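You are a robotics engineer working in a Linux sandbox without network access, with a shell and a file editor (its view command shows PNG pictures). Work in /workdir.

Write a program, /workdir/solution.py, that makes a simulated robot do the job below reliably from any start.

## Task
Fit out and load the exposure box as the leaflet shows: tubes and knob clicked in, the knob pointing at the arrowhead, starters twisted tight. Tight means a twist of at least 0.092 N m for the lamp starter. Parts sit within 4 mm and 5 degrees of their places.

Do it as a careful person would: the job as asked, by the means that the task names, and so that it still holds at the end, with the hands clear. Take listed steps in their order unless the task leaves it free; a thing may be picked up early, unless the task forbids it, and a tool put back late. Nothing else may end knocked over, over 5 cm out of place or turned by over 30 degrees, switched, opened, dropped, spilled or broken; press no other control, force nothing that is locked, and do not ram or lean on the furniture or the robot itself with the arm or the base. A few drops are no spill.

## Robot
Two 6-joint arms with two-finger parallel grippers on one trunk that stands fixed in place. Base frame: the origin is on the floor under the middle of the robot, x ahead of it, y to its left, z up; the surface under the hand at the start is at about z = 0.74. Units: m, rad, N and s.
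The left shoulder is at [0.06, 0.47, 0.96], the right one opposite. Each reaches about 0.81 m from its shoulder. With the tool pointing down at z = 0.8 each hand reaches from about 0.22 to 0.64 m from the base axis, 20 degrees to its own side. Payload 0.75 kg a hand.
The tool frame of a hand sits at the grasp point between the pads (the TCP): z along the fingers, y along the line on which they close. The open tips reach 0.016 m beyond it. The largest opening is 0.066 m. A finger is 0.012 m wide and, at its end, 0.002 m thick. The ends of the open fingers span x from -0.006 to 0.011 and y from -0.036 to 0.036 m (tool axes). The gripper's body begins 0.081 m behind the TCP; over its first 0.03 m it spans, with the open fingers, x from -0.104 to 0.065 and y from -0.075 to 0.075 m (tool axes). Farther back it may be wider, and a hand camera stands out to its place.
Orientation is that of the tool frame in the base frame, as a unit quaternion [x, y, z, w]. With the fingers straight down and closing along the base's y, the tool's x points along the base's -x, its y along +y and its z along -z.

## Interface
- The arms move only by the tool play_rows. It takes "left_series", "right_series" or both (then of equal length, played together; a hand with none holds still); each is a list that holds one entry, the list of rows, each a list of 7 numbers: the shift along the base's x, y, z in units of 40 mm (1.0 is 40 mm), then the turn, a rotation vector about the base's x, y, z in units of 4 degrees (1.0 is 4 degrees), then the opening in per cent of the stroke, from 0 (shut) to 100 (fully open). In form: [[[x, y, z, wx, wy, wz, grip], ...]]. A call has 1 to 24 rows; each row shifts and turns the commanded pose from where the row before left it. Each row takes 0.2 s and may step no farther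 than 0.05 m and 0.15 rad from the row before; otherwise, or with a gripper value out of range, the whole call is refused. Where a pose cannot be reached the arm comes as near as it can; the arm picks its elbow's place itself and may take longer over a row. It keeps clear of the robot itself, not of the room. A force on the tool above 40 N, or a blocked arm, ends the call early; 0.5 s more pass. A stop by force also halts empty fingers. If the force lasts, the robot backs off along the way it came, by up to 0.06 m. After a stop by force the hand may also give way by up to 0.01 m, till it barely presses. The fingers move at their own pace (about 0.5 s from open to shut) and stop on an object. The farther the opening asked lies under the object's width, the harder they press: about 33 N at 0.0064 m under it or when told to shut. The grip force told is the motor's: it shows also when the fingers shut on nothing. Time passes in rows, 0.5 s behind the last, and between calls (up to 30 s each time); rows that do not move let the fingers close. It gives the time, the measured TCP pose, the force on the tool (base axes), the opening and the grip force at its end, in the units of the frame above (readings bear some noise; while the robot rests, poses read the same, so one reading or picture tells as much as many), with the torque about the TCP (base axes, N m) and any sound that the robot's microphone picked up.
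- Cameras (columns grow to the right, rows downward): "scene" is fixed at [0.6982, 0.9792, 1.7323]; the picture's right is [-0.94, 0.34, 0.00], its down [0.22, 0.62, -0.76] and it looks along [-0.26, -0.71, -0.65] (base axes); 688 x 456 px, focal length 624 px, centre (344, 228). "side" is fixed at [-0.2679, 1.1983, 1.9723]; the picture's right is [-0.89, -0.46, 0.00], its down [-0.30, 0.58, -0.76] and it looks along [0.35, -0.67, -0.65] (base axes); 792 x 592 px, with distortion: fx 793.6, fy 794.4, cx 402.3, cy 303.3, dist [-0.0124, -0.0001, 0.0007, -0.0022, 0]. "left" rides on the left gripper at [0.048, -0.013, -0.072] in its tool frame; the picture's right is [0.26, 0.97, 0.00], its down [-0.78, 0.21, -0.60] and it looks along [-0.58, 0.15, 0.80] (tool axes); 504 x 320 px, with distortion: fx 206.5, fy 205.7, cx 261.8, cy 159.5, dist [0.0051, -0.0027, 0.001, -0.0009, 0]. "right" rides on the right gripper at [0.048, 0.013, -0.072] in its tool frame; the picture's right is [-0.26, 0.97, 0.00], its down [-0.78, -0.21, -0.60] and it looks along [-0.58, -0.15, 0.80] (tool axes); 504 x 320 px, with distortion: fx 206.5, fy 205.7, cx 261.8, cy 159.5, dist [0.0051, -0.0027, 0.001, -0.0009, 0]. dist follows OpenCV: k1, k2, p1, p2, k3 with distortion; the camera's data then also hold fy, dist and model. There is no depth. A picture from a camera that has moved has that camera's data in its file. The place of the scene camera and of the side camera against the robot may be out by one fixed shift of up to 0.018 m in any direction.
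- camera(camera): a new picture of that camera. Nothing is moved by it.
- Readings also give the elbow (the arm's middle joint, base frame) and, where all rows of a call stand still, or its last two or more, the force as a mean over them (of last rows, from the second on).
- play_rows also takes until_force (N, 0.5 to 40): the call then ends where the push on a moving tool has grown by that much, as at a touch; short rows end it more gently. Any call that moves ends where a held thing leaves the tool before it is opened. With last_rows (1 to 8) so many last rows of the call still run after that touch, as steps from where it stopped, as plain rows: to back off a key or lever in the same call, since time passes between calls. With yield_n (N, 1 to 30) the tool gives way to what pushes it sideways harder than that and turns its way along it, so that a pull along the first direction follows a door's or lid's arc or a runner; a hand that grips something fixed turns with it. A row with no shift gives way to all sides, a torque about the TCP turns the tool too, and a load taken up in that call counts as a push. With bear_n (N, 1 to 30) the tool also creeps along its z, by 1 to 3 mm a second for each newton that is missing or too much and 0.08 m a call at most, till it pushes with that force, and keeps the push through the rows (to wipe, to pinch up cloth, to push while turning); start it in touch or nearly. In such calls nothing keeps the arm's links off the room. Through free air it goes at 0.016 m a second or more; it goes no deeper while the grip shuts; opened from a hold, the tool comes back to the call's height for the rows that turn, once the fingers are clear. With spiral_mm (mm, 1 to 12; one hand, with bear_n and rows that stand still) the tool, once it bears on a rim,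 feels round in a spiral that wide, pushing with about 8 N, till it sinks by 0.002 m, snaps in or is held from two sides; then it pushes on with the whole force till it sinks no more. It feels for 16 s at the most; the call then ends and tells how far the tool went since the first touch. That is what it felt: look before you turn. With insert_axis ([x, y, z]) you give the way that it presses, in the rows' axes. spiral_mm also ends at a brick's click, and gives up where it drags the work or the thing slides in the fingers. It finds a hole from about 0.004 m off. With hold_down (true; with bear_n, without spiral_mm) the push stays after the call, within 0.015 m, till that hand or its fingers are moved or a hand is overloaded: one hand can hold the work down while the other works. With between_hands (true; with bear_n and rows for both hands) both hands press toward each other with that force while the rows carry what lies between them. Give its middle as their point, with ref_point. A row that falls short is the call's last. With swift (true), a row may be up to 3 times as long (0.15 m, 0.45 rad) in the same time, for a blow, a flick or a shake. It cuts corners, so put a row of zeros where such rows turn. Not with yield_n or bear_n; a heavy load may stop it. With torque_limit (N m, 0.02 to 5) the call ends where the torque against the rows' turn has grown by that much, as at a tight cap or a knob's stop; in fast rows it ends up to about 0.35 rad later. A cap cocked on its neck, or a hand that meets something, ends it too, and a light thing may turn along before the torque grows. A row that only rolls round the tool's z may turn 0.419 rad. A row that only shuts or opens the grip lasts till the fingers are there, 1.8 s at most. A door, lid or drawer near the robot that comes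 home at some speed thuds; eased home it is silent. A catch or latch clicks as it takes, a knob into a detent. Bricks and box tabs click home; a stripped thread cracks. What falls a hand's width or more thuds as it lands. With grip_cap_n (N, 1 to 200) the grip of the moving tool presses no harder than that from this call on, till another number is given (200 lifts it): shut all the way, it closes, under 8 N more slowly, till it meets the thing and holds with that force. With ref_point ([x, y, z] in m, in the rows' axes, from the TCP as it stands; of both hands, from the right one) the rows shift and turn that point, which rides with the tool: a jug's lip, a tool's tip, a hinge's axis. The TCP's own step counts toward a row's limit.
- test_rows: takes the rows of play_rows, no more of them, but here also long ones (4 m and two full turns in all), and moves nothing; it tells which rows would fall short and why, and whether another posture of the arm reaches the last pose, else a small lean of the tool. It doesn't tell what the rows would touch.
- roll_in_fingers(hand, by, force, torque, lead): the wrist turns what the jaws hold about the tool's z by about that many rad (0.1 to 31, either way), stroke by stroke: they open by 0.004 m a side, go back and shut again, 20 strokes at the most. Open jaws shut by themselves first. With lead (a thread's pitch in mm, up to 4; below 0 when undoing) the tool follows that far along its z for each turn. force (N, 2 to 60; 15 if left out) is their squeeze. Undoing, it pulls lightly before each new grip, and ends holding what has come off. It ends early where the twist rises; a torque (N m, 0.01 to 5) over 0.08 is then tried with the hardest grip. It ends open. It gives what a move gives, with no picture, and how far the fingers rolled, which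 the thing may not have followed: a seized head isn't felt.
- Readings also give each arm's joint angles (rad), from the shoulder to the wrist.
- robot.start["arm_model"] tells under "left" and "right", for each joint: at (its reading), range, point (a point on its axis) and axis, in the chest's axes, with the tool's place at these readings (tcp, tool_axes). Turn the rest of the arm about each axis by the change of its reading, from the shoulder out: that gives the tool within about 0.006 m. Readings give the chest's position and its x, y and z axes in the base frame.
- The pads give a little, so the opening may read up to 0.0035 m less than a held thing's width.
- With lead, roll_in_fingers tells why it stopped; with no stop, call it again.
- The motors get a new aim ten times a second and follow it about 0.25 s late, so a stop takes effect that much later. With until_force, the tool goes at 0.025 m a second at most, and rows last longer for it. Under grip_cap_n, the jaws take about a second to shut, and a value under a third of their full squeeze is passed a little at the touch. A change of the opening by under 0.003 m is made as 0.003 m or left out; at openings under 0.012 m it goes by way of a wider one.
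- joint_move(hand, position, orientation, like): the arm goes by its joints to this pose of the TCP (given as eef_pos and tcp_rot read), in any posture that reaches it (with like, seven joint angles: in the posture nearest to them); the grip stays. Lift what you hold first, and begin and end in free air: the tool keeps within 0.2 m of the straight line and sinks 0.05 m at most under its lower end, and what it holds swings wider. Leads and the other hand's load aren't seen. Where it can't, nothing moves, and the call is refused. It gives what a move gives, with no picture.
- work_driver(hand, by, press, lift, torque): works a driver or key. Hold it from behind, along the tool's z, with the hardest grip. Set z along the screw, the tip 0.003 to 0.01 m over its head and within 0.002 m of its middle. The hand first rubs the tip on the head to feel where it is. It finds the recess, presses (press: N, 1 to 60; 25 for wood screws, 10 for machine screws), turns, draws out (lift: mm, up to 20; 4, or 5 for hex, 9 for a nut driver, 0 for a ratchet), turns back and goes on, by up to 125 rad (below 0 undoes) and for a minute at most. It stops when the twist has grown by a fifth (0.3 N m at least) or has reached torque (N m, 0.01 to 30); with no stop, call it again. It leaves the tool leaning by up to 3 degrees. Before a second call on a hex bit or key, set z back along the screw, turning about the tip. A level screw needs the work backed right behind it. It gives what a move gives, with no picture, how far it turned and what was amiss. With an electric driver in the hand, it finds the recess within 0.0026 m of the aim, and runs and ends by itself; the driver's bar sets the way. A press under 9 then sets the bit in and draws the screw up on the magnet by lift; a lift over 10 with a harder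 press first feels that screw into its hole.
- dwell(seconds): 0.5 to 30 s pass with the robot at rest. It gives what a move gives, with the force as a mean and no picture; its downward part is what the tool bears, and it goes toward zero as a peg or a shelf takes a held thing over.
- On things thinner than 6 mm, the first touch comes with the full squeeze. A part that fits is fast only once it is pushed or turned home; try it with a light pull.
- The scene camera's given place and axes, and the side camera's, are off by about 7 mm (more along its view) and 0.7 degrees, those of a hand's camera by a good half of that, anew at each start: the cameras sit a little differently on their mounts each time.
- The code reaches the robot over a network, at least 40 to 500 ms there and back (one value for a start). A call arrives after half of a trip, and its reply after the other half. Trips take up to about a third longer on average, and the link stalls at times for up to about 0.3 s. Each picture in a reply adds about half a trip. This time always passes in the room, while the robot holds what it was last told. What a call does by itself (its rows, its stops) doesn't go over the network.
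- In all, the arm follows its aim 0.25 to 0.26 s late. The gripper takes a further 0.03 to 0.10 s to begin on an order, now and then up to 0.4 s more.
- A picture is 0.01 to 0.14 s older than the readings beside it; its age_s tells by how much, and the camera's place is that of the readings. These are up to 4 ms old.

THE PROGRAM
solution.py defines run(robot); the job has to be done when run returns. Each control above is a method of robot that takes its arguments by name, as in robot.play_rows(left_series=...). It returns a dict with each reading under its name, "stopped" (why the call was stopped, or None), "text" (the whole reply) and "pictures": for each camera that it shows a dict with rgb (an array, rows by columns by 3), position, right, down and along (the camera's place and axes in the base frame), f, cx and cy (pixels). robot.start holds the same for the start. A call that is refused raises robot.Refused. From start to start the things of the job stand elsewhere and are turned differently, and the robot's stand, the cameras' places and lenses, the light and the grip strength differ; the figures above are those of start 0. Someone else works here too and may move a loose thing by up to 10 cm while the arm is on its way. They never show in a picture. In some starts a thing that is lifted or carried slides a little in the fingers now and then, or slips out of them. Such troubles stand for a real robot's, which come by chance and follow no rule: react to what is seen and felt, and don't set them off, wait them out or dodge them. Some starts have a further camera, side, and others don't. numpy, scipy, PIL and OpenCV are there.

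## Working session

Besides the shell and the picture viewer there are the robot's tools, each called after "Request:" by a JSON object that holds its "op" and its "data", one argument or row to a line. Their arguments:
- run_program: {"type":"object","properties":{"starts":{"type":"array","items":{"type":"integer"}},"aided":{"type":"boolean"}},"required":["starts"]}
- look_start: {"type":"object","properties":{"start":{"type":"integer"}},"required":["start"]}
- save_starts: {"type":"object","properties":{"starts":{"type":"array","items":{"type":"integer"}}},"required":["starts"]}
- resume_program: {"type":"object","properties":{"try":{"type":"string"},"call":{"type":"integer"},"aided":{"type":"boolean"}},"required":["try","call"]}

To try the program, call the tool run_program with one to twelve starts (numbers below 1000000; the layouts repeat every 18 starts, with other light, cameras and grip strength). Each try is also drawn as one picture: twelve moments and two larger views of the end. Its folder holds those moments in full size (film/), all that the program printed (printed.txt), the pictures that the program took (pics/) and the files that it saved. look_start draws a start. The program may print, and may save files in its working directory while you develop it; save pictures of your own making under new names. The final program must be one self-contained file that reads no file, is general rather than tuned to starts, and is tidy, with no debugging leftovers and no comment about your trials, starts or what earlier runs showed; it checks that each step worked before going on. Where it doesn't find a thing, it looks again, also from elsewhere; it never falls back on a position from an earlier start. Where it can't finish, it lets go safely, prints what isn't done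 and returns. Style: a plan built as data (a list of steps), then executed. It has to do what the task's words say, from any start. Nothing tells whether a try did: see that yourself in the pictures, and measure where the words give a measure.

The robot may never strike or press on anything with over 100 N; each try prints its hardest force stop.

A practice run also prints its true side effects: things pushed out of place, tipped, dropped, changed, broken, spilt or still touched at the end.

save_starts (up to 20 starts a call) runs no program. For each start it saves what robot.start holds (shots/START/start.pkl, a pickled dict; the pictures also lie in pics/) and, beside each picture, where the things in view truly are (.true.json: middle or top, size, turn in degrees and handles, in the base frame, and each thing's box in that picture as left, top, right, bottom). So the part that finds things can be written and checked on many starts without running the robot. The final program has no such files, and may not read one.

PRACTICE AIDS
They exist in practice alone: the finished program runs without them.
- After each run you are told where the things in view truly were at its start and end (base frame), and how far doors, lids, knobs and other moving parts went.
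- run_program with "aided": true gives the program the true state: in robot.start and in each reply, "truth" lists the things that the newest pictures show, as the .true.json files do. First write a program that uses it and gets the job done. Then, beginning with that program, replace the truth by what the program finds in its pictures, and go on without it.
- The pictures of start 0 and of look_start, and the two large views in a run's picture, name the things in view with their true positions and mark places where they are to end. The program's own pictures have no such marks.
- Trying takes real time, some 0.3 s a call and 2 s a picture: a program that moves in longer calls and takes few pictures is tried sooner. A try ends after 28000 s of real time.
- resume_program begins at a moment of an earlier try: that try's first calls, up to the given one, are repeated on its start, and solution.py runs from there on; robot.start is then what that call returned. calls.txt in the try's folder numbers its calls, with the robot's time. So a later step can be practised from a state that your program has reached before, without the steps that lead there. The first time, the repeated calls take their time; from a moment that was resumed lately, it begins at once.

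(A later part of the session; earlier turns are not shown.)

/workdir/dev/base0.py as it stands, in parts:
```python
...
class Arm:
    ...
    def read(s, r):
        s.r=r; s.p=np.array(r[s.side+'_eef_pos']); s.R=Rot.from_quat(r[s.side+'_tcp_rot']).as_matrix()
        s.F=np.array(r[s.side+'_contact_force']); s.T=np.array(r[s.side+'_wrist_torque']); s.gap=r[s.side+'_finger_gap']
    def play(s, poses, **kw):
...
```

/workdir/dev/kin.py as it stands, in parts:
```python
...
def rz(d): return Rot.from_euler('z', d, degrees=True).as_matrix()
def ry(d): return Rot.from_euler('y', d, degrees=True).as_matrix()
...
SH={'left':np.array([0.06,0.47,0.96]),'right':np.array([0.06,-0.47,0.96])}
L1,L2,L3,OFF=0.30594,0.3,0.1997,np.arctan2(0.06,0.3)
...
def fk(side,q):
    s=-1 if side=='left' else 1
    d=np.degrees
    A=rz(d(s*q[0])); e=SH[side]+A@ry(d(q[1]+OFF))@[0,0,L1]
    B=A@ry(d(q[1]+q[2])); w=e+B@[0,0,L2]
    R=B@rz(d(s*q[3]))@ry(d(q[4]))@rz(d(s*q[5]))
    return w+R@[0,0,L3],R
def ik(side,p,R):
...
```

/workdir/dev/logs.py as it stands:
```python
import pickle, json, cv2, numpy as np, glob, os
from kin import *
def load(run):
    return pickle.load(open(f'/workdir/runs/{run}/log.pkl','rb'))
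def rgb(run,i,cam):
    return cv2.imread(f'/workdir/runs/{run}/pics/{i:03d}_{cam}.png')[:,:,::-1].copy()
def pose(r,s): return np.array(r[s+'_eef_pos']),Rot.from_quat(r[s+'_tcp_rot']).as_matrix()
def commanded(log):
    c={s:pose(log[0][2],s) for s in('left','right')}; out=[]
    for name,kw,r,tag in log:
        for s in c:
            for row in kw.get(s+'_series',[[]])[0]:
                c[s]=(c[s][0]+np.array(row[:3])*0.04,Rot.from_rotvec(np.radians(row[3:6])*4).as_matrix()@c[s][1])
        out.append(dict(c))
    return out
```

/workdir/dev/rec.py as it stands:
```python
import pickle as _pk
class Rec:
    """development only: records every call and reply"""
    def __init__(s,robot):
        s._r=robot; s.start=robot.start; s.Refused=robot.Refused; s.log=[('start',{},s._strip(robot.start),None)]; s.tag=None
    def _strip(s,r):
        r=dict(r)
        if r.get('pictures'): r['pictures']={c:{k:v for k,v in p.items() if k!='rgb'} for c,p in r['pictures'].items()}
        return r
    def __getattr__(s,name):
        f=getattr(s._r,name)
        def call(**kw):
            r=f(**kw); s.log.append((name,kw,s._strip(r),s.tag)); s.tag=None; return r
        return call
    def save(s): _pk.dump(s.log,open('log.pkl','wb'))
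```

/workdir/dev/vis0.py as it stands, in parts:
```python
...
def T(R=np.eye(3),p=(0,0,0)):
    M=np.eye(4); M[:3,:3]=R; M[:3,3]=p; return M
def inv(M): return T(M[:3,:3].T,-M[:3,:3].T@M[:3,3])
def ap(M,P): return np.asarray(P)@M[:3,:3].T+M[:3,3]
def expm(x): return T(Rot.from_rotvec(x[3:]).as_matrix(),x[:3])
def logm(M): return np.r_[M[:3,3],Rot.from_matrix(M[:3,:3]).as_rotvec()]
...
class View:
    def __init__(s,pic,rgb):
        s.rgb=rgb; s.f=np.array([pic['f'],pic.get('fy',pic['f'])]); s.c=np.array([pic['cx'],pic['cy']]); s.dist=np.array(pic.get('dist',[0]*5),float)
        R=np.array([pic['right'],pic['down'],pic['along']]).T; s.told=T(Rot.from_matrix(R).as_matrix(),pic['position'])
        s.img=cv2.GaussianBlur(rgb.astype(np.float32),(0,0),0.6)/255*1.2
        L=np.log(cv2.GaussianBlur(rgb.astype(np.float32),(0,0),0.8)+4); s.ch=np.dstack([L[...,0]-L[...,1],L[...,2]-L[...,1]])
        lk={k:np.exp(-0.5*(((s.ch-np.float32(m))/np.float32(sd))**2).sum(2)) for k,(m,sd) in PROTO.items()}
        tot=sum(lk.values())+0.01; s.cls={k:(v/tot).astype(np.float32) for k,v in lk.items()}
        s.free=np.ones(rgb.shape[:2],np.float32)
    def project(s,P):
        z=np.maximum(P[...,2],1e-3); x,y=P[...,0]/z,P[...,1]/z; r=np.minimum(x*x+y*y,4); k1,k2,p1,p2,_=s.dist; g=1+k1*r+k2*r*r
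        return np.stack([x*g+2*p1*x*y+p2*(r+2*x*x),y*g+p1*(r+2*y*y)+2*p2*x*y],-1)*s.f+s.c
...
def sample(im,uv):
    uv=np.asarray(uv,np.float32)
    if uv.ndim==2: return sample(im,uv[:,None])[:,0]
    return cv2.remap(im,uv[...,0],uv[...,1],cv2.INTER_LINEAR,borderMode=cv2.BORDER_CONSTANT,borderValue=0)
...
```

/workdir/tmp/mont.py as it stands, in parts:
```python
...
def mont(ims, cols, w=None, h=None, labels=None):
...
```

View /workdir/tmp/a.png

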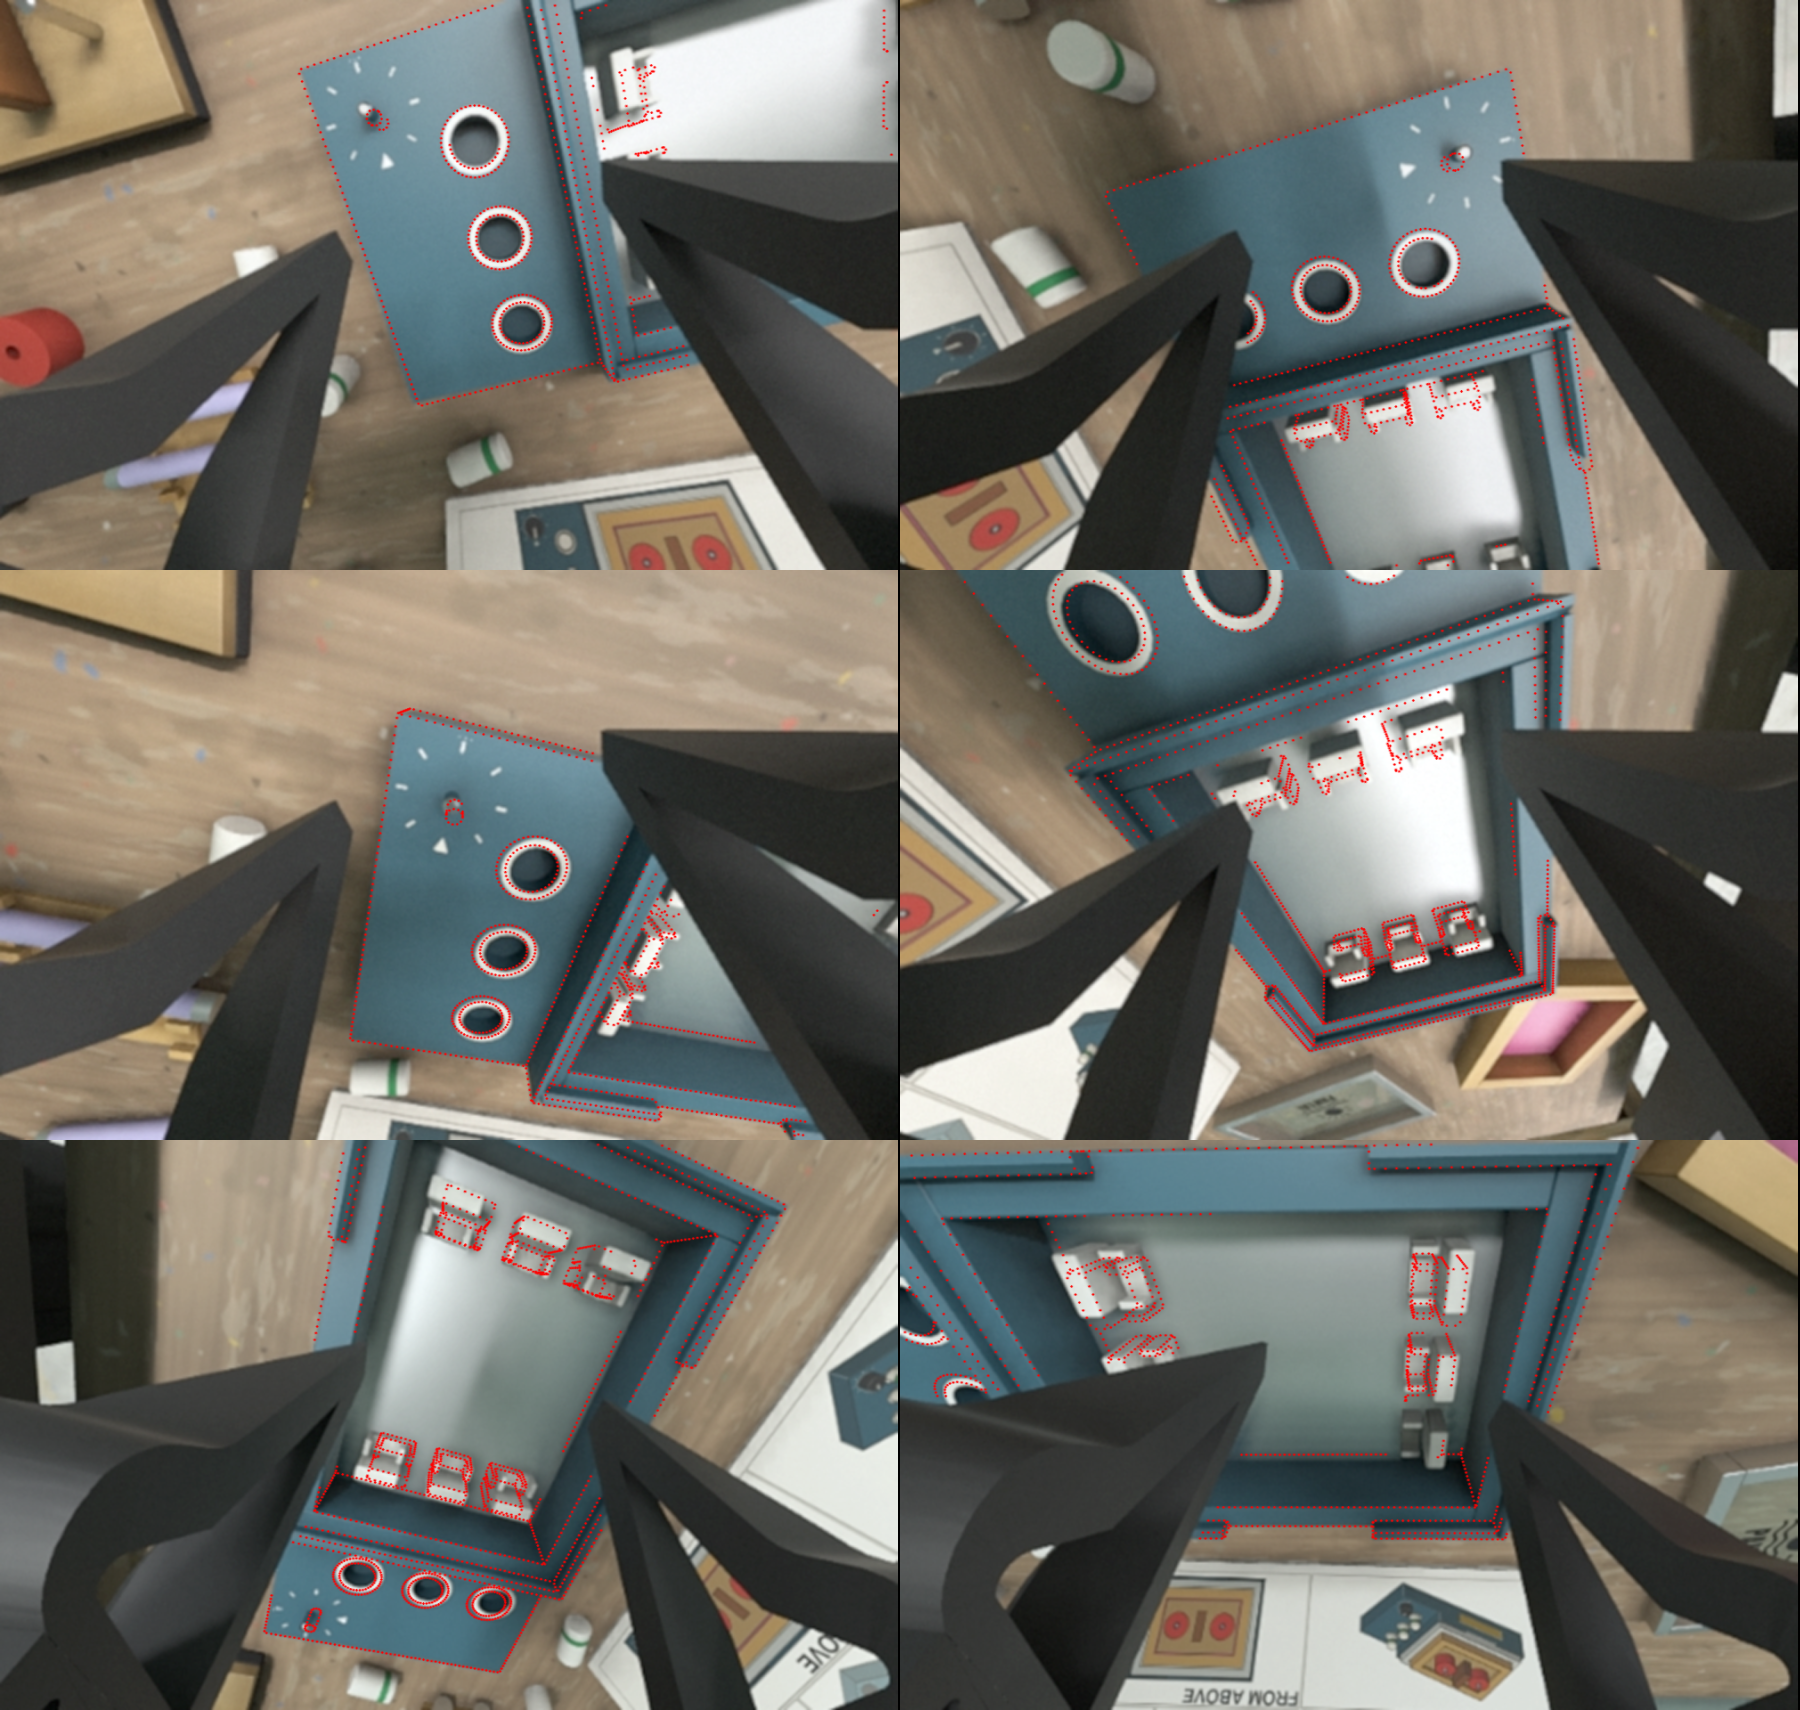

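```bash
cd /workdir; cat >> dev/logs.py <<'E'
_maps={}
def rgb(run,i,cam):
    """picture of camera call i (files are matched by order)"""
    if run not in _maps:
        log=load(run); m={}
        for c in('left','right','scene','side'):
            files=sorted(glob.glob(f'/workdir/runs/{run}/pics/*_{c}.png'),key=lambda f:int(os.path.basename(f).split('_')[0]))
            idx=[k for k,e in enumerate(log) if c in (e[2].get('pictures') or {})]
            m.update({(k,c):f for k,f in zip(idx[::-1],files[::-1])})
        _maps[run]=m
    return cv2.imread(_maps[run][i,cam])[:,:,::-1].copy()
E
ls runs/006_start0/pics/*.png | wc -l; time python3 tmp/ba.py
```

```text
48
0 0.47 0.183 0.00279
1 0.557 0.19 0.00163
2 0.601 0.196 0.00083
3 0.622 0.212 0.00095
4 0.636 0.219 0.00028
5 0.635 0.221 0.00025
6 0.639 0.216 0.0003
7 0.645 0.214 0.00032
8 0.655 0.213 0.00026
{'hw': 84.0, 'y0': -159.0, 'y1': -61.2, 'y2': 159.0, 'top': 54.0, 'rim': 5.2, 'ledge': 48.2, 'notch': 40.1, 'wx': 68.1, 'wy': 93.9, 'floor': 10.9, 'pan': 36.7, 'phw': 83.9, 'sx0': -35.0, 'sx1': 10.0, 'sx2': 55.0, 'sy': -93.1, 'ro': 14.5, 'ri': 10.8, 'rz': 0.3, 'kx': -57.9, 'ky': -134.0, 'kr': 1.7, 'kz': 12.2, 'cp': 40.3, 'cw': 10.3, 'b0': 68.7, 'b1': 77.4, 'bz': 33.0, 'j0': 57.7, 'j1': 67.9, 'jz': 24.6, 'jw': 9.1, 'sz': 14.2, 'cx': 0.2, 'cy': 0.3}
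real	1m54.823s
user	2m53.732s
sys	0m9.223s
```

View /workdir/tmp/a.png

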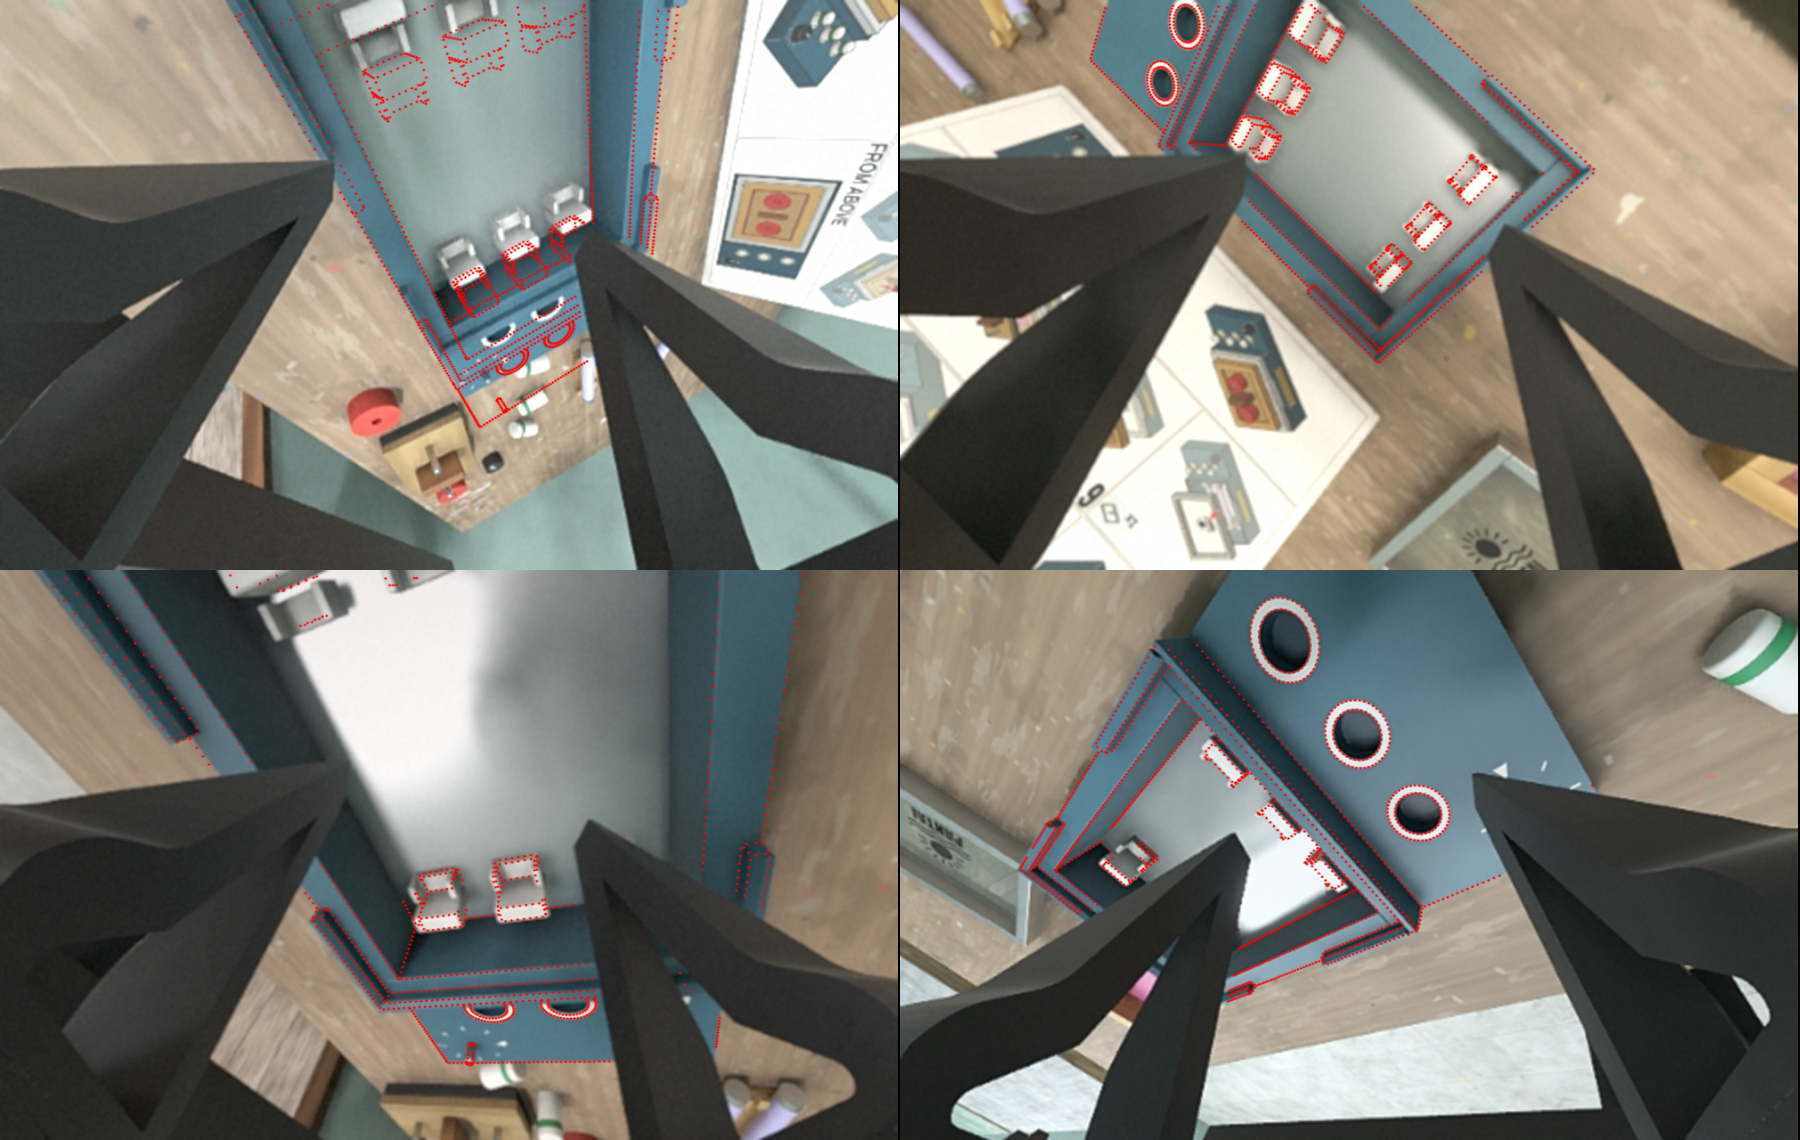

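```bash
cd /workdir; cat > tmp/err.py <<'E'
import sys; sys.path[:0]=['/workdir/dev','/workdir/tmp']
from boxgeo import *; from logs import *
from scipy.optimize import least_squares
G,D=pickle.load(open('/workdir/tmp/ba.pkl','rb'))
np.set_printoptions(precision=1)
def frames(side,q):
    s=-1 if side=='left' else 1; d=np.degrees
    A=rz(d(s*q[0])); e=SH[side]+A@ry(d(q[1]+OFF))@[0,0,L1]; B=A@ry(d(q[1]+q[2])); w=e+B@[0,0,L2]; C=B@rz(d(s*q[3])); E=C@ry(d(q[4]))
    return [SH[side],SH[side],e,w,w,w],[np.array([0,0,s*1.]),A[:,1],A[:,1],s*B[:,2],C[:,1],s*E[:,2]]
for run in ['006_start0','006_start8','006_start11','006_start13']:
  log=load(run); C=commanded(log)
  for side in('right','left'):
    rows=[]
    for told,M,rn,i,c,B,sc in D:
        if rn!=run or c!=side or sc<0.45: continue
        p,R=pose(log[i-1][2],side); tool=T(R,p); q=ik(side,p,R); true=B@inv(M); qc=ik(side,*C[i-1][side])
        X=inv(tool)@told
        rows.append((tool,X,true,q,qc,i))
        if run=='006_start0' and side=='right':
            tt=true@inv(X); print(i,(q*57.3).round(),'dp',(tt[:3,3]-p)*1000,'dr',np.degrees(Rot.from_matrix(tt[:3,:3]@R.T).as_rotvec()),round(sc,2))
    def res(x,mode):
        out=[]
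        for tool,X,true,q,qc,i in rows:
            dq=x[:6].copy(); P,A=frames(side,q)
            if mode>=1:
                tq=np.array([np.cross(tool[:3,3]-0.1*tool[:3,2]-a,[0,0,-1])@b for a,b in zip(P,A)]); dq+=x[18:24]*tq
            if mode>=2: dq+=x[24:30]*np.tanh((qc-q-[0,-0.007,-0.01,0,0.005,0])/0.004)
            p,R=fk(side,q+dq); p0,R0=fk(side,q); pred=expm(x[12:18])@T(R@R0.T@tool[:3,:3],p-p0+tool[:3,3])@X@expm(x[6:12])
            e=logm(inv(pred@inv(X))@true@inv(X)); out.append(np.r_[e[:3]*1000,np.degrees(e[3:])*3])
        return np.r_[np.ravel(out),x[:6]/0.05,x[6:9]/0.005,x[9:12]/0.01,x[12:15]/0.005,x[15:18]/0.005,x[18:24]/0.1,x[24:]/0.01]
    for mode in(0,1,2):
        s=least_squares(res,np.zeros(30),args=(mode,),loss='soft_l1'); r=s.fun[:6*len(rows)].reshape(-1,6); x=s.x
        print(run,side,mode,len(rows),'rms',(np.sqrt((r**2).mean(0))/[1,1,1,3,3,3]).round(2),*(['dq',np.degrees(x[:6]),'cam',x[6:9]*1000,np.degrees(x[9:12]),'base',x[12:15]*1000,np.degrees(x[15:18]),'sag',np.degrees(x[18:24]),'bl',np.degrees(x[24:])] if mode==2 else []))
E
python3 tmp/err.py
```

```text
22 [55. 30. 80.  1. 60. 70.] dp [ 3.5 -3.2  3.3] dr [-2.6  0.3  3.5] 0.69
24 [ 44.  17. 107.  13.  45. -54.] dp [-2.3 -5.3  2.6] dr [-1.7  0.4  3.8] 0.69
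26 [56. 43. 65. -4. 80. 45.] dp [ 2.9 -3.1  5.4] dr [-2.2  1.3  3.2] 0.64
28 [ 51.  18. 104. -18.  41. -88.] dp [ 1.7 -9.3  1.2] dr [-3.   0.2  2.9] 0.65
30 [ 51.  15. 102. -17.  46. -90.] dp [ 1.2 -9.6  0.9] dr [-2.9  0.1  2.9] 0.66
32 [ 51.  15. 104. -18.  41. -88.] dp [ 1.3 -9.7  0.7] dr [-3.1 -0.1  2.8] 0.65
34 [ 46.  15. 111.  10.  42. -17.] dp [-1.5 -3.9  2.8] dr [-2.   0.3  3.7] 0.71
36 [  40.   26.   87.    2.   68. -124.] dp [ 0.5 -8.1  4.2] dr [-1.6  1.2  3.5] 0.6
38 [45. 28. 93.  2. 53. 17.] dp [ 0.3 -3.1  3.7] dr [-2.2  0.7  3.6] 0.73
40 [ 38.  10. 119.  30.  35.   5.] dp [-1.9 -0.1  4.3] dr [-1.6  0.1  3.9] 0.6
42 [ 38.   7. 118.  27.  40.  10.] dp [-0.8 -0.4  7.2] dr [-2.2  0.9  4.3] 0.61
44 [ 38.   8. 119.  30.  36.   6.] dp [-1.6 -0.4  3.5] dr [-1.6 -0.1  4. ] 0.74
46 [ 47.  18. 110.  13.  41. -16.] dp [-1.7 -4.   3.3] dr [-1.9  0.3  3.8] 0.68
48 [56. 25. 87.  0. 67. 70.] dp [ 4.7 -3.5  6.3] dr [-2.   1.2  3.3] 0.63
50 [ 49.  18. 110.   2.  39. -25.] dp [-1.3 -5.2  2.5] dr [-2.3  0.3  3.6] 0.74
52 [ 45.  23. 107.  39.  31.  25.] dp [-0.1 -0.5  4.2] dr [-1.4 -0.2  4.1] 0.7
54 [ 45.  23. 106.  36.  34.  30.] dp [ 0.1 -0.7  3.4] dr [-1.4 -0.1  4. ] 0.7
56 [ 45.  23. 106.  40.  31.  25.] dp [-0.3 -0.5  3.8] dr [-1.4 -0.3  4.1] 0.68
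006_start0 right 0 18 rms [0.3 0.5 1.  0.1 0.3 0.1]
006_start0 right 1 18 rms [0.4 0.5 1.  0.1 0.3 0.1]
006_start0 right 2 18 rms [0.3 0.5 0.9 0.1 0.3 0.1] dq [-0.1 -0.2 -0.1 -0.6  1.8 -3.2] cam [ 3.4  0.5 -1.5] [-0.  -0.1 -0.3] base [ 3.6 -1.3  3.2] [-0.1  0.1  0.1] sag [-0.   0.4  1.   1.   0.  -0. ] bl [-0.  -0.   0.1  0.1  0.1  0. ]
006_start0 left 0 11 rms [1.7 0.9 1.9 0.5 0.1 0.2]
006_start0 left 1 11 rms [1.6 1.  1.8 0.5 0.1 0.2]
006_start0 left 2 11 rms [1.6 0.9 1.8 0.5 0.1 0.2] dq [-0.5  0.7 -0.4  2.3  1.2  5.2] cam [-1.8  4.6  2.8] [-0.4  0.1 -0. ] base [3.  1.9 0.6] [-0.2  0.2 -0.1] sag [ 0.  -1.1 -0.7 -2.9 -0.9  0. ] bl [ 0.  -0.   0.   0.1  0.   0.1]
006_start8 right 0 18 rms [0.2 0.2 0.2 0.1 0.1 0. ]
006_start8 right 1 18 rms [0.2 0.2 0.2 0.1 0.1 0. ]
006_start8 right 2 18 rms [0.2 0.2 0.2 0.1 0.1 0. ] dq [ 0.7  0.1 -0.1 -2.9  1.4  1.4] cam [ 2.6  1.1 -4.3] [-0.1  0.2  0.2] base [2.2 0.5 2. ] [-0.1  0.1  0.1] sag [ 0.  -0.2  0.6  0.1  0.3  0. ] bl [ 0. -0.  0. -0. -0.  0.]
006_start8 left 0 18 rms [0.3 0.6 0.3 0.2 0.1 0.1]
006_start8 left 1 18 rms [0.3 0.6 0.3 0.2 0.1 0.1]
006_start8 left 2 18 rms [0.3 0.6 0.3 0.2 0.1 0.1] dq [-0.5 -0.1  0.   1.8  1.3  0.3] cam [-1.   0.9  6.2] [ 0.1 -0.3 -0.2] base [4.2 3.3 2.7] [ 0.1 -0.  -0.1] sag [ 0.   0.3  0.2 -0.5  0.9  0. ] bl [-0.1 -0.  -0.  -0.   0.  -0. ]
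006_start11 right 0 18 rms [0.1 0.2 0.8 0.1 0.2 0.1]
006_start11 right 1 18 rms [0.1 0.2 0.8 0.1 0.2 0.1]
006_start11 right 2 18 rms [0.1 0.2 0.7 0.1 0.2 0.1] dq [-0.6 -0.8  0.2  2.4 -0.1  1.8] cam [ 2.6 -4.8 -2.1] [0.6 0.1 0.1] base [-0.2 -1.3  1.5] [ 0.1  0.1 -0. ] sag [-0.   0.8 -0.3  0.7  0.8 -0. ] bl [-0.   0.   0.1 -0.1  0.  -0. ]
006_start11 left 0 18 rms [0.3 0.2 0.3 0.1 0.1 0.1]
006_start11 left 1 18 rms [0.3 0.2 0.3 0.1 0.1 0.1]
006_start11 left 2 18 rms [0.3 0.2 0.2 0.1 0.1 0.1] dq [ 0.2  0.4  0.  -0.6 -0.9  0.2] cam [ 0.7 -1.5 -3.3] [-0.1 -0.2 -0.1] base [-2.5  0.1  1.6] [ 0.  -0.1  0.1] sag [ 0.   0.1 -1.2 -0.   0.7  0. ] bl [ 0.  0.  0.  0. -0.  0.]
006_start13 right 0 18 rms [0.2 0.2 0.2 0.1 0.1 0.1]
006_start13 right 1 18 rms [0.2 0.2 0.2 0.1 0.1 0.1]
006_start13 right 2 18 rms [0.3 0.2 0.2 0.1 0.1 0.1] dq [-0.3  0.1  0.   0.4  0.4  2. ] cam [-0.1 -1.4  3. ] [-0.4  0.1  0.1] base [ 2.  -1.1  1.3] [-0.1 -0.1  0. ] sag [-0.  -0.1 -0.3 -0.9  0.5  0. ] bl [ 0.  0.  0.  0. -0.  0.]
006_start13 left 0 12 rms [0.9 0.4 1.2 0.2 0.3 0.2]
006_start13 left 1 12 rms [0.8 0.4 1.1 0.2 0.4 0.2]
006_start13 left 2 12 rms [0.9 0.3 1.1 0.1 0.4 0.2] dq [-0.1 -0.2  0.8  2.  -2.7  2.3] cam [1.5 3.9 2.6] [ 0.  -0.1 -0.2] base [-6.4  0.2  0.3] [-0.1 -0.1  0.1] sag [ 0.   0.3 -3.9  0.1  1.2 -0. ] bl [-0.1 -0.   0.  -0.1  0.   0. ]
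```

```bash
cd /workdir
python3 - <<'E'
import sys; sys.path[:0]=['/workdir/dev','/workdir/tmp']
from logs import *; from mont import mont
run='006_start8'; log=load(run); ims=[]
for i,(name,kw,r,tag) in enumerate(log):
    if tag and tag[0]=='fingers':
        c=kw['camera']; print(c,log[i-1][2][c+'_finger_gap'],log[i-1][2][c+'_finger_force']); ims.append((255*(rgb(run,i,c)[:,:,::-1]/255)**0.55).astype(np.uint8))
M=mont([ims[k] for k in(0,2,3,4)],2,1008,640)
for x in range(0,2016,100): cv2.putText(M,str((x%1008)//2),(x,12),0,0.4,(0,0,255),1)
cv2.imwrite('/workdir/tmp/a.png',M)
E
```

```text
right 0.0661 0.1
right 0.0399 0.0
right 0.0199 0.0
right 0.0 21.5
left 0.0661 0.1
left 0.0399 0.1
left 0.0199 0.1
left 0.0 22.0
```

View /workdir/tmp/a.png

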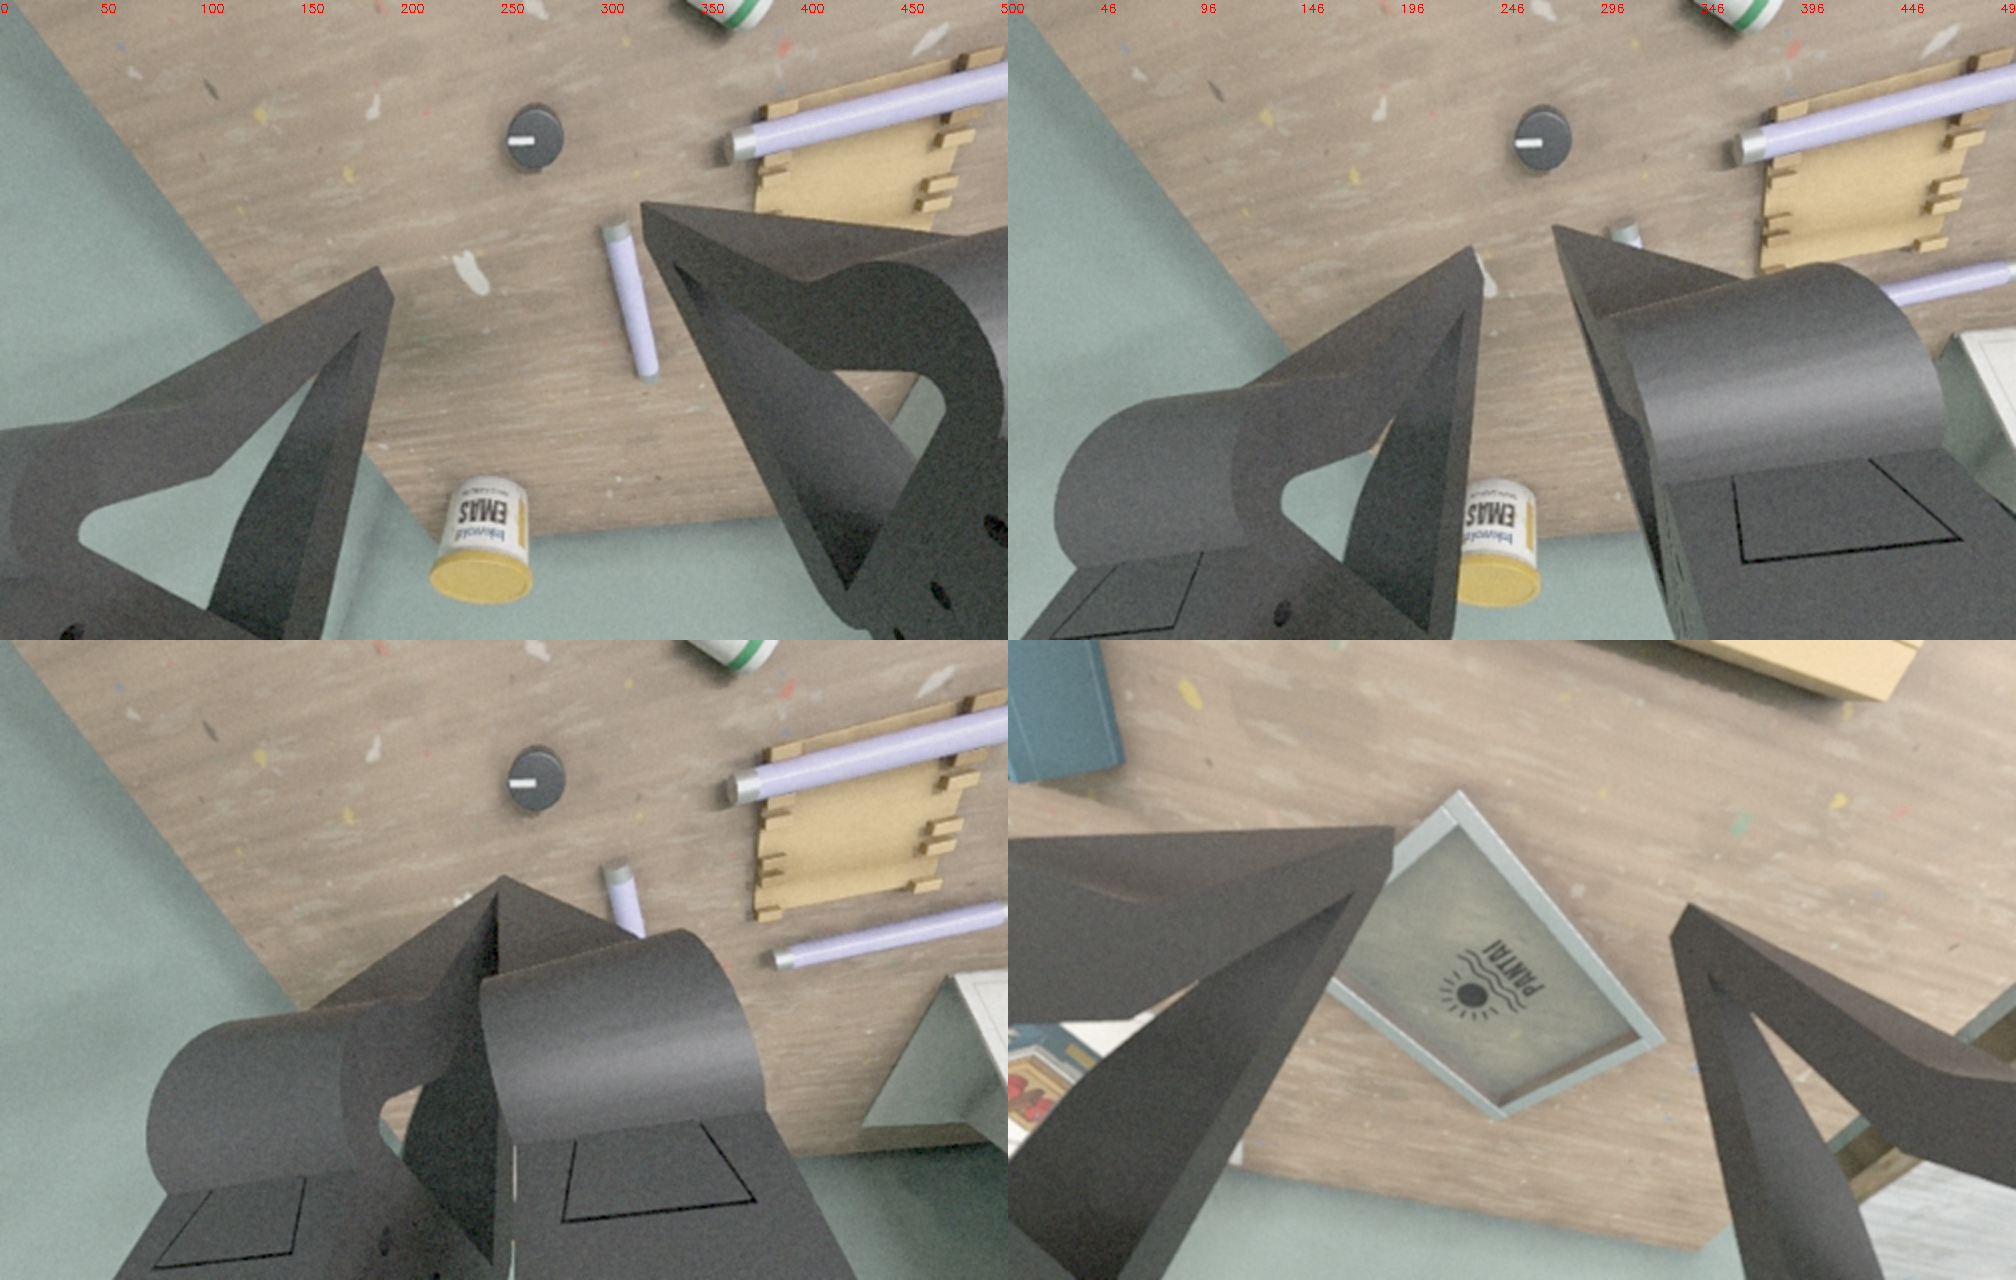

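```bash
cd /workdir; cat > tmp/fing.py <<'E'
import sys; sys.path[:0]=['/workdir/dev','/workdir/tmp']
from boxgeo import *; from logs import *; from mont import mont
from scipy.optimize import least_squares
np.set_printoptions(precision=2)
CAM={('006_start0','right'):[3.4,.5,-1.5,0,-.1,-.3],('006_start0','left'):[-1.8,4.6,2.8,-.4,.1,0],('006_start8','right'):[2.6,1.1,-4.3,-.1,.2,.2],('006_start8','left'):[-1,.9,6.2,.1,-.3,-.2],
('006_start11','right'):[2.6,-4.8,-2.1,.6,.1,.1],('006_start11','left'):[.7,-1.5,-3.3,-.1,-.2,-.1],('006_start13','right'):[-.1,-1.4,3,-.4,.1,.1],('006_start13','left'):[1.5,3.9,2.6,0,-.1,-.2]}
U=np.array([1e-3]*3+[np.pi/180]*3)
V=[]; Xs={'left':[],'right':[]}
for run in ['006_start0','006_start8','006_start11','006_start13']:
    log=load(run)
    for i,(name,kw,r,tag) in enumerate(log):
        if tag:
            c=kw['camera']; p=r['pictures'][c]; told=T(Rot.from_matrix(np.array([p['right'],p['down'],p['along']]).T).as_matrix(),p['position'])
            pp,R=pose(log[i-1][2],c); Xs[c].append(logm(inv(T(R,pp))@told))
            gap=log[i-1][2][c+'_finger_gap']
            if tag[0]=='fingers' and gap>0.01 or tag[0]=='box' and i%5==0: V.append((View(p,rgb(run,i,c)),(run,c),gap))
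X={c:expm(np.mean(v,0)) for c,v in Xs.items()}
for c in X: print(c,(X[c][:3,3]*1000),np.round(X[c][:3,:3].T,4).tolist(),np.std(Xs[c],0)/U)
# params (mm): Ax,Ay,Az, Bx,Bz, Cx,Cy (z=-20), Dx (z=-20), By,Dy
def segs(g,sg,gap):
    A=[g[0],g[1],g[2]]; B=[g[3],g[8],g[4]]; C=[g[5],g[6],-20]; D=[g[7],g[9],-20]
    P=np.array([A,B,C,D])/1000; P[:,1]=sg*(P[:,1]+gap/2); return P
g=np.array([3,1,16,-4,16,20,12,-15,0,0.])
v=V[0][0]; M=inv(X['right']@expm(U*CAM['006_start8','right']))
obs=[(-1,.0661,(188,133),(197,149),(50,207),(160,318)),(1,.0661,(321,101),(322,118),(474,118),(410,300)),(-1,.0199,(232,123),(237,139),(120,192),(225,300)),(1,.0199,(272,113),None,(365,138),(327,300))]
def dist(a,b,p):
    t=(b-a)/np.linalg.norm(b-a); return (p-a)[...,0]*t[1]-(p-a)[...,1]*t[0]
def r0(g):
    o=[]
    for sg,gap,a,b,c,d in obs:
        uv=v.project(ap(M,segs(g,sg,gap))); o+=list(uv[0]-a)+(list(uv[1]-b) if b else [])+[dist(uv[0],uv[2],np.array(c)),dist(uv[1],uv[3],np.array(d))]
    return np.r_[o,g[8:]/0.3]
g=least_squares(r0,g).x; print(g,r0(g))
keys=list(CAM); cams=np.array([CAM[k] for k in keys],float); c0=cams.copy()
def samples(g,sg,gap):
    P=segs(g,sg,gap); out=[]
    for a,b,ts in((0,2,np.linspace(.06,.8,14)),(1,3,np.linspace(.08,.95,14)),(0,1,np.linspace(.3,.7,3))):
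        out+=[(P[a]+t*(P[b]-P[a]),P[b]-P[a],(-sg if b==2 else sg)) for t in ts]
    return np.array([o[0] for o in out]),np.array([o[1] for o in out]),np.array([o[2] for o in out])
for reach in(14,8,4,3,2):
    O=[]
    for v,k,gap in V:
        M=inv(X[k[1]]@expm(U*cams[keys.index(k)]))
        for sg in(-1,1):
            P,D,s=samples(g,sg,gap); uv=v.project(ap(M,P)); t=v.project(ap(M,P+D*1e-3))-uv; t/=np.linalg.norm(t,axis=1)[:,None]; n=np.c_[-t[:,1],t[:,0]]*s[:,None]
            ts=np.arange(-reach-1,reach+1.01,.25); pr=sample(v.img.mean(2),uv[:,None]+ts[None,:,None]*n[:,None]); gr=(pr[:,4:]-pr[:,:-4]); j=gr.argmax(1); q=np.clip(gr.max(1)/.06,0,1)*(j>0)*(j<gr.shape[1]-1)
            O.append((v,k,gap,sg,uv+ts[2:-2][j][:,None]*n,n,q))
    def res(x):
        g,cams=x[:10],x[10:].reshape(-1,6); Ms=[inv(X[k[1]]@expm(U*c)) for k,c in zip(keys,cams)]
        o=[((goal-v.project(ap(Ms[keys.index(k)],samples(g,sg,gap)[0])))*n).sum(1)*q for v,k,gap,sg,goal,n,q in O]
        return np.r_[np.concatenate(o),((cams-c0)/[.5,.5,.5,.15,.15,.15]).ravel()]
    s=least_squares(res,np.r_[g,cams.ravel()],loss='cauchy',f_scale=max(.5,reach/4),max_nfev=6); g,cams=s.x[:10],s.x[10:].reshape(-1,6)
    print(reach,g,np.median(np.abs(s.fun[s.fun!=0])),np.mean([o[-1].mean() for o in O]))
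for k,c,d in zip(keys,cams,cams-c0): print(k,c,d)
pickle.dump((X,dict(zip(keys,cams*U))),open('/workdir/tmp/mounts.pkl','wb'))
E
time python3 tmp/fing.py
```

```text
left [ 48.67 -12.67 -72.74] [[0.2565, 0.9666, 0.0], [-0.7759, 0.2059, -0.5963], [-0.5763, 0.1529, 0.8028]] [0.81 0.84 0.4  0.09 0.12 0.11]
right [ 48.34  12.8  -72.57] [[-0.2557, 0.9668, -0.0006], [-0.7757, -0.2055, -0.5967], [-0.577, -0.1521, 0.8025]] [0.35 0.37 0.42 0.12 0.11 0.14]
[  8.03   0.42  16.16   1.15  11.44  15.35  16.82 -10.75  -1.07   2.14] [ 0.42  0.56 -2.28 -0.16 -1.32  0.17 -0.53 -0.12 -1.01  1.23 -2.13 -0.81 -0.85 -0.01  0.66 -0.24 -0.53 -0.79 -0.05 -0.11  0.81  3.82 -3.55  7.13]
14 [  8.65   0.41  16.8   -1.19  14.9   15.51  17.97 -13.7   -0.01   3.44] 0.2526778841244033 0.9436751
8 [  8.27   0.44  17.16  -1.52  15.38  15.39  17.86 -14.22  -0.01   3.5 ] 0.21659051652021616 0.9314918
4 [  8.24   0.45  17.18  -1.51  15.45  15.36  17.89 -14.34  -0.04   3.52] 0.20332956239788624 0.91227543
3 [  8.29   0.46  17.24  -1.47  15.53  15.48  17.71 -14.32  -0.03   3.53] 0.22998608611961727 0.90549266
2 [  8.31   0.42  17.22  -1.48  15.44  15.56  17.59 -14.25  -0.02   3.5 ] 0.22413812957413923 0.89777905
('006_start0', 'right') [ 3.23  0.57 -2.07  0.   -0.14 -0.22] [-0.17  0.07 -0.57  0.   -0.04  0.08]
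('006_start0', 'left') [-2.2   3.43  5.63 -0.32  0.18 -0.32] [-0.4  -1.17  2.83  0.08  0.08 -0.32]
('006_start8', 'right') [ 2.49  1.26 -4.7  -0.1   0.38 -0.02] [-0.11  0.16 -0.4   0.    0.18 -0.22]
('006_start8', 'left') [-1.26  1.67  6.46  0.17 -0.3  -0.37] [-0.26  0.77  0.26  0.07 -0.   -0.17]
('006_start11', 'right') [ 2.82 -4.8  -2.71  0.43  0.09  0.59] [ 0.22 -0.   -0.61 -0.17 -0.01  0.49]
('006_start11', 'left') [ 0.13 -2.19 -2.03 -0.12 -0.19 -0.21] [-0.57 -0.69  1.27 -0.02  0.01 -0.11]
('006_start13', 'right') [-0.24 -1.54  3.02 -0.4   0.17  0.05] [-0.14 -0.14  0.02  0.    0.07 -0.05]
('006_start13', 'left') [ 1.37  3.05  3.99 -0.1   0.01 -0.25] [-0.13 -0.85  1.39 -0.1   0.11 -0.05]
real	0m23.763s
user	0m26.015s
sys	0m0.419s
```

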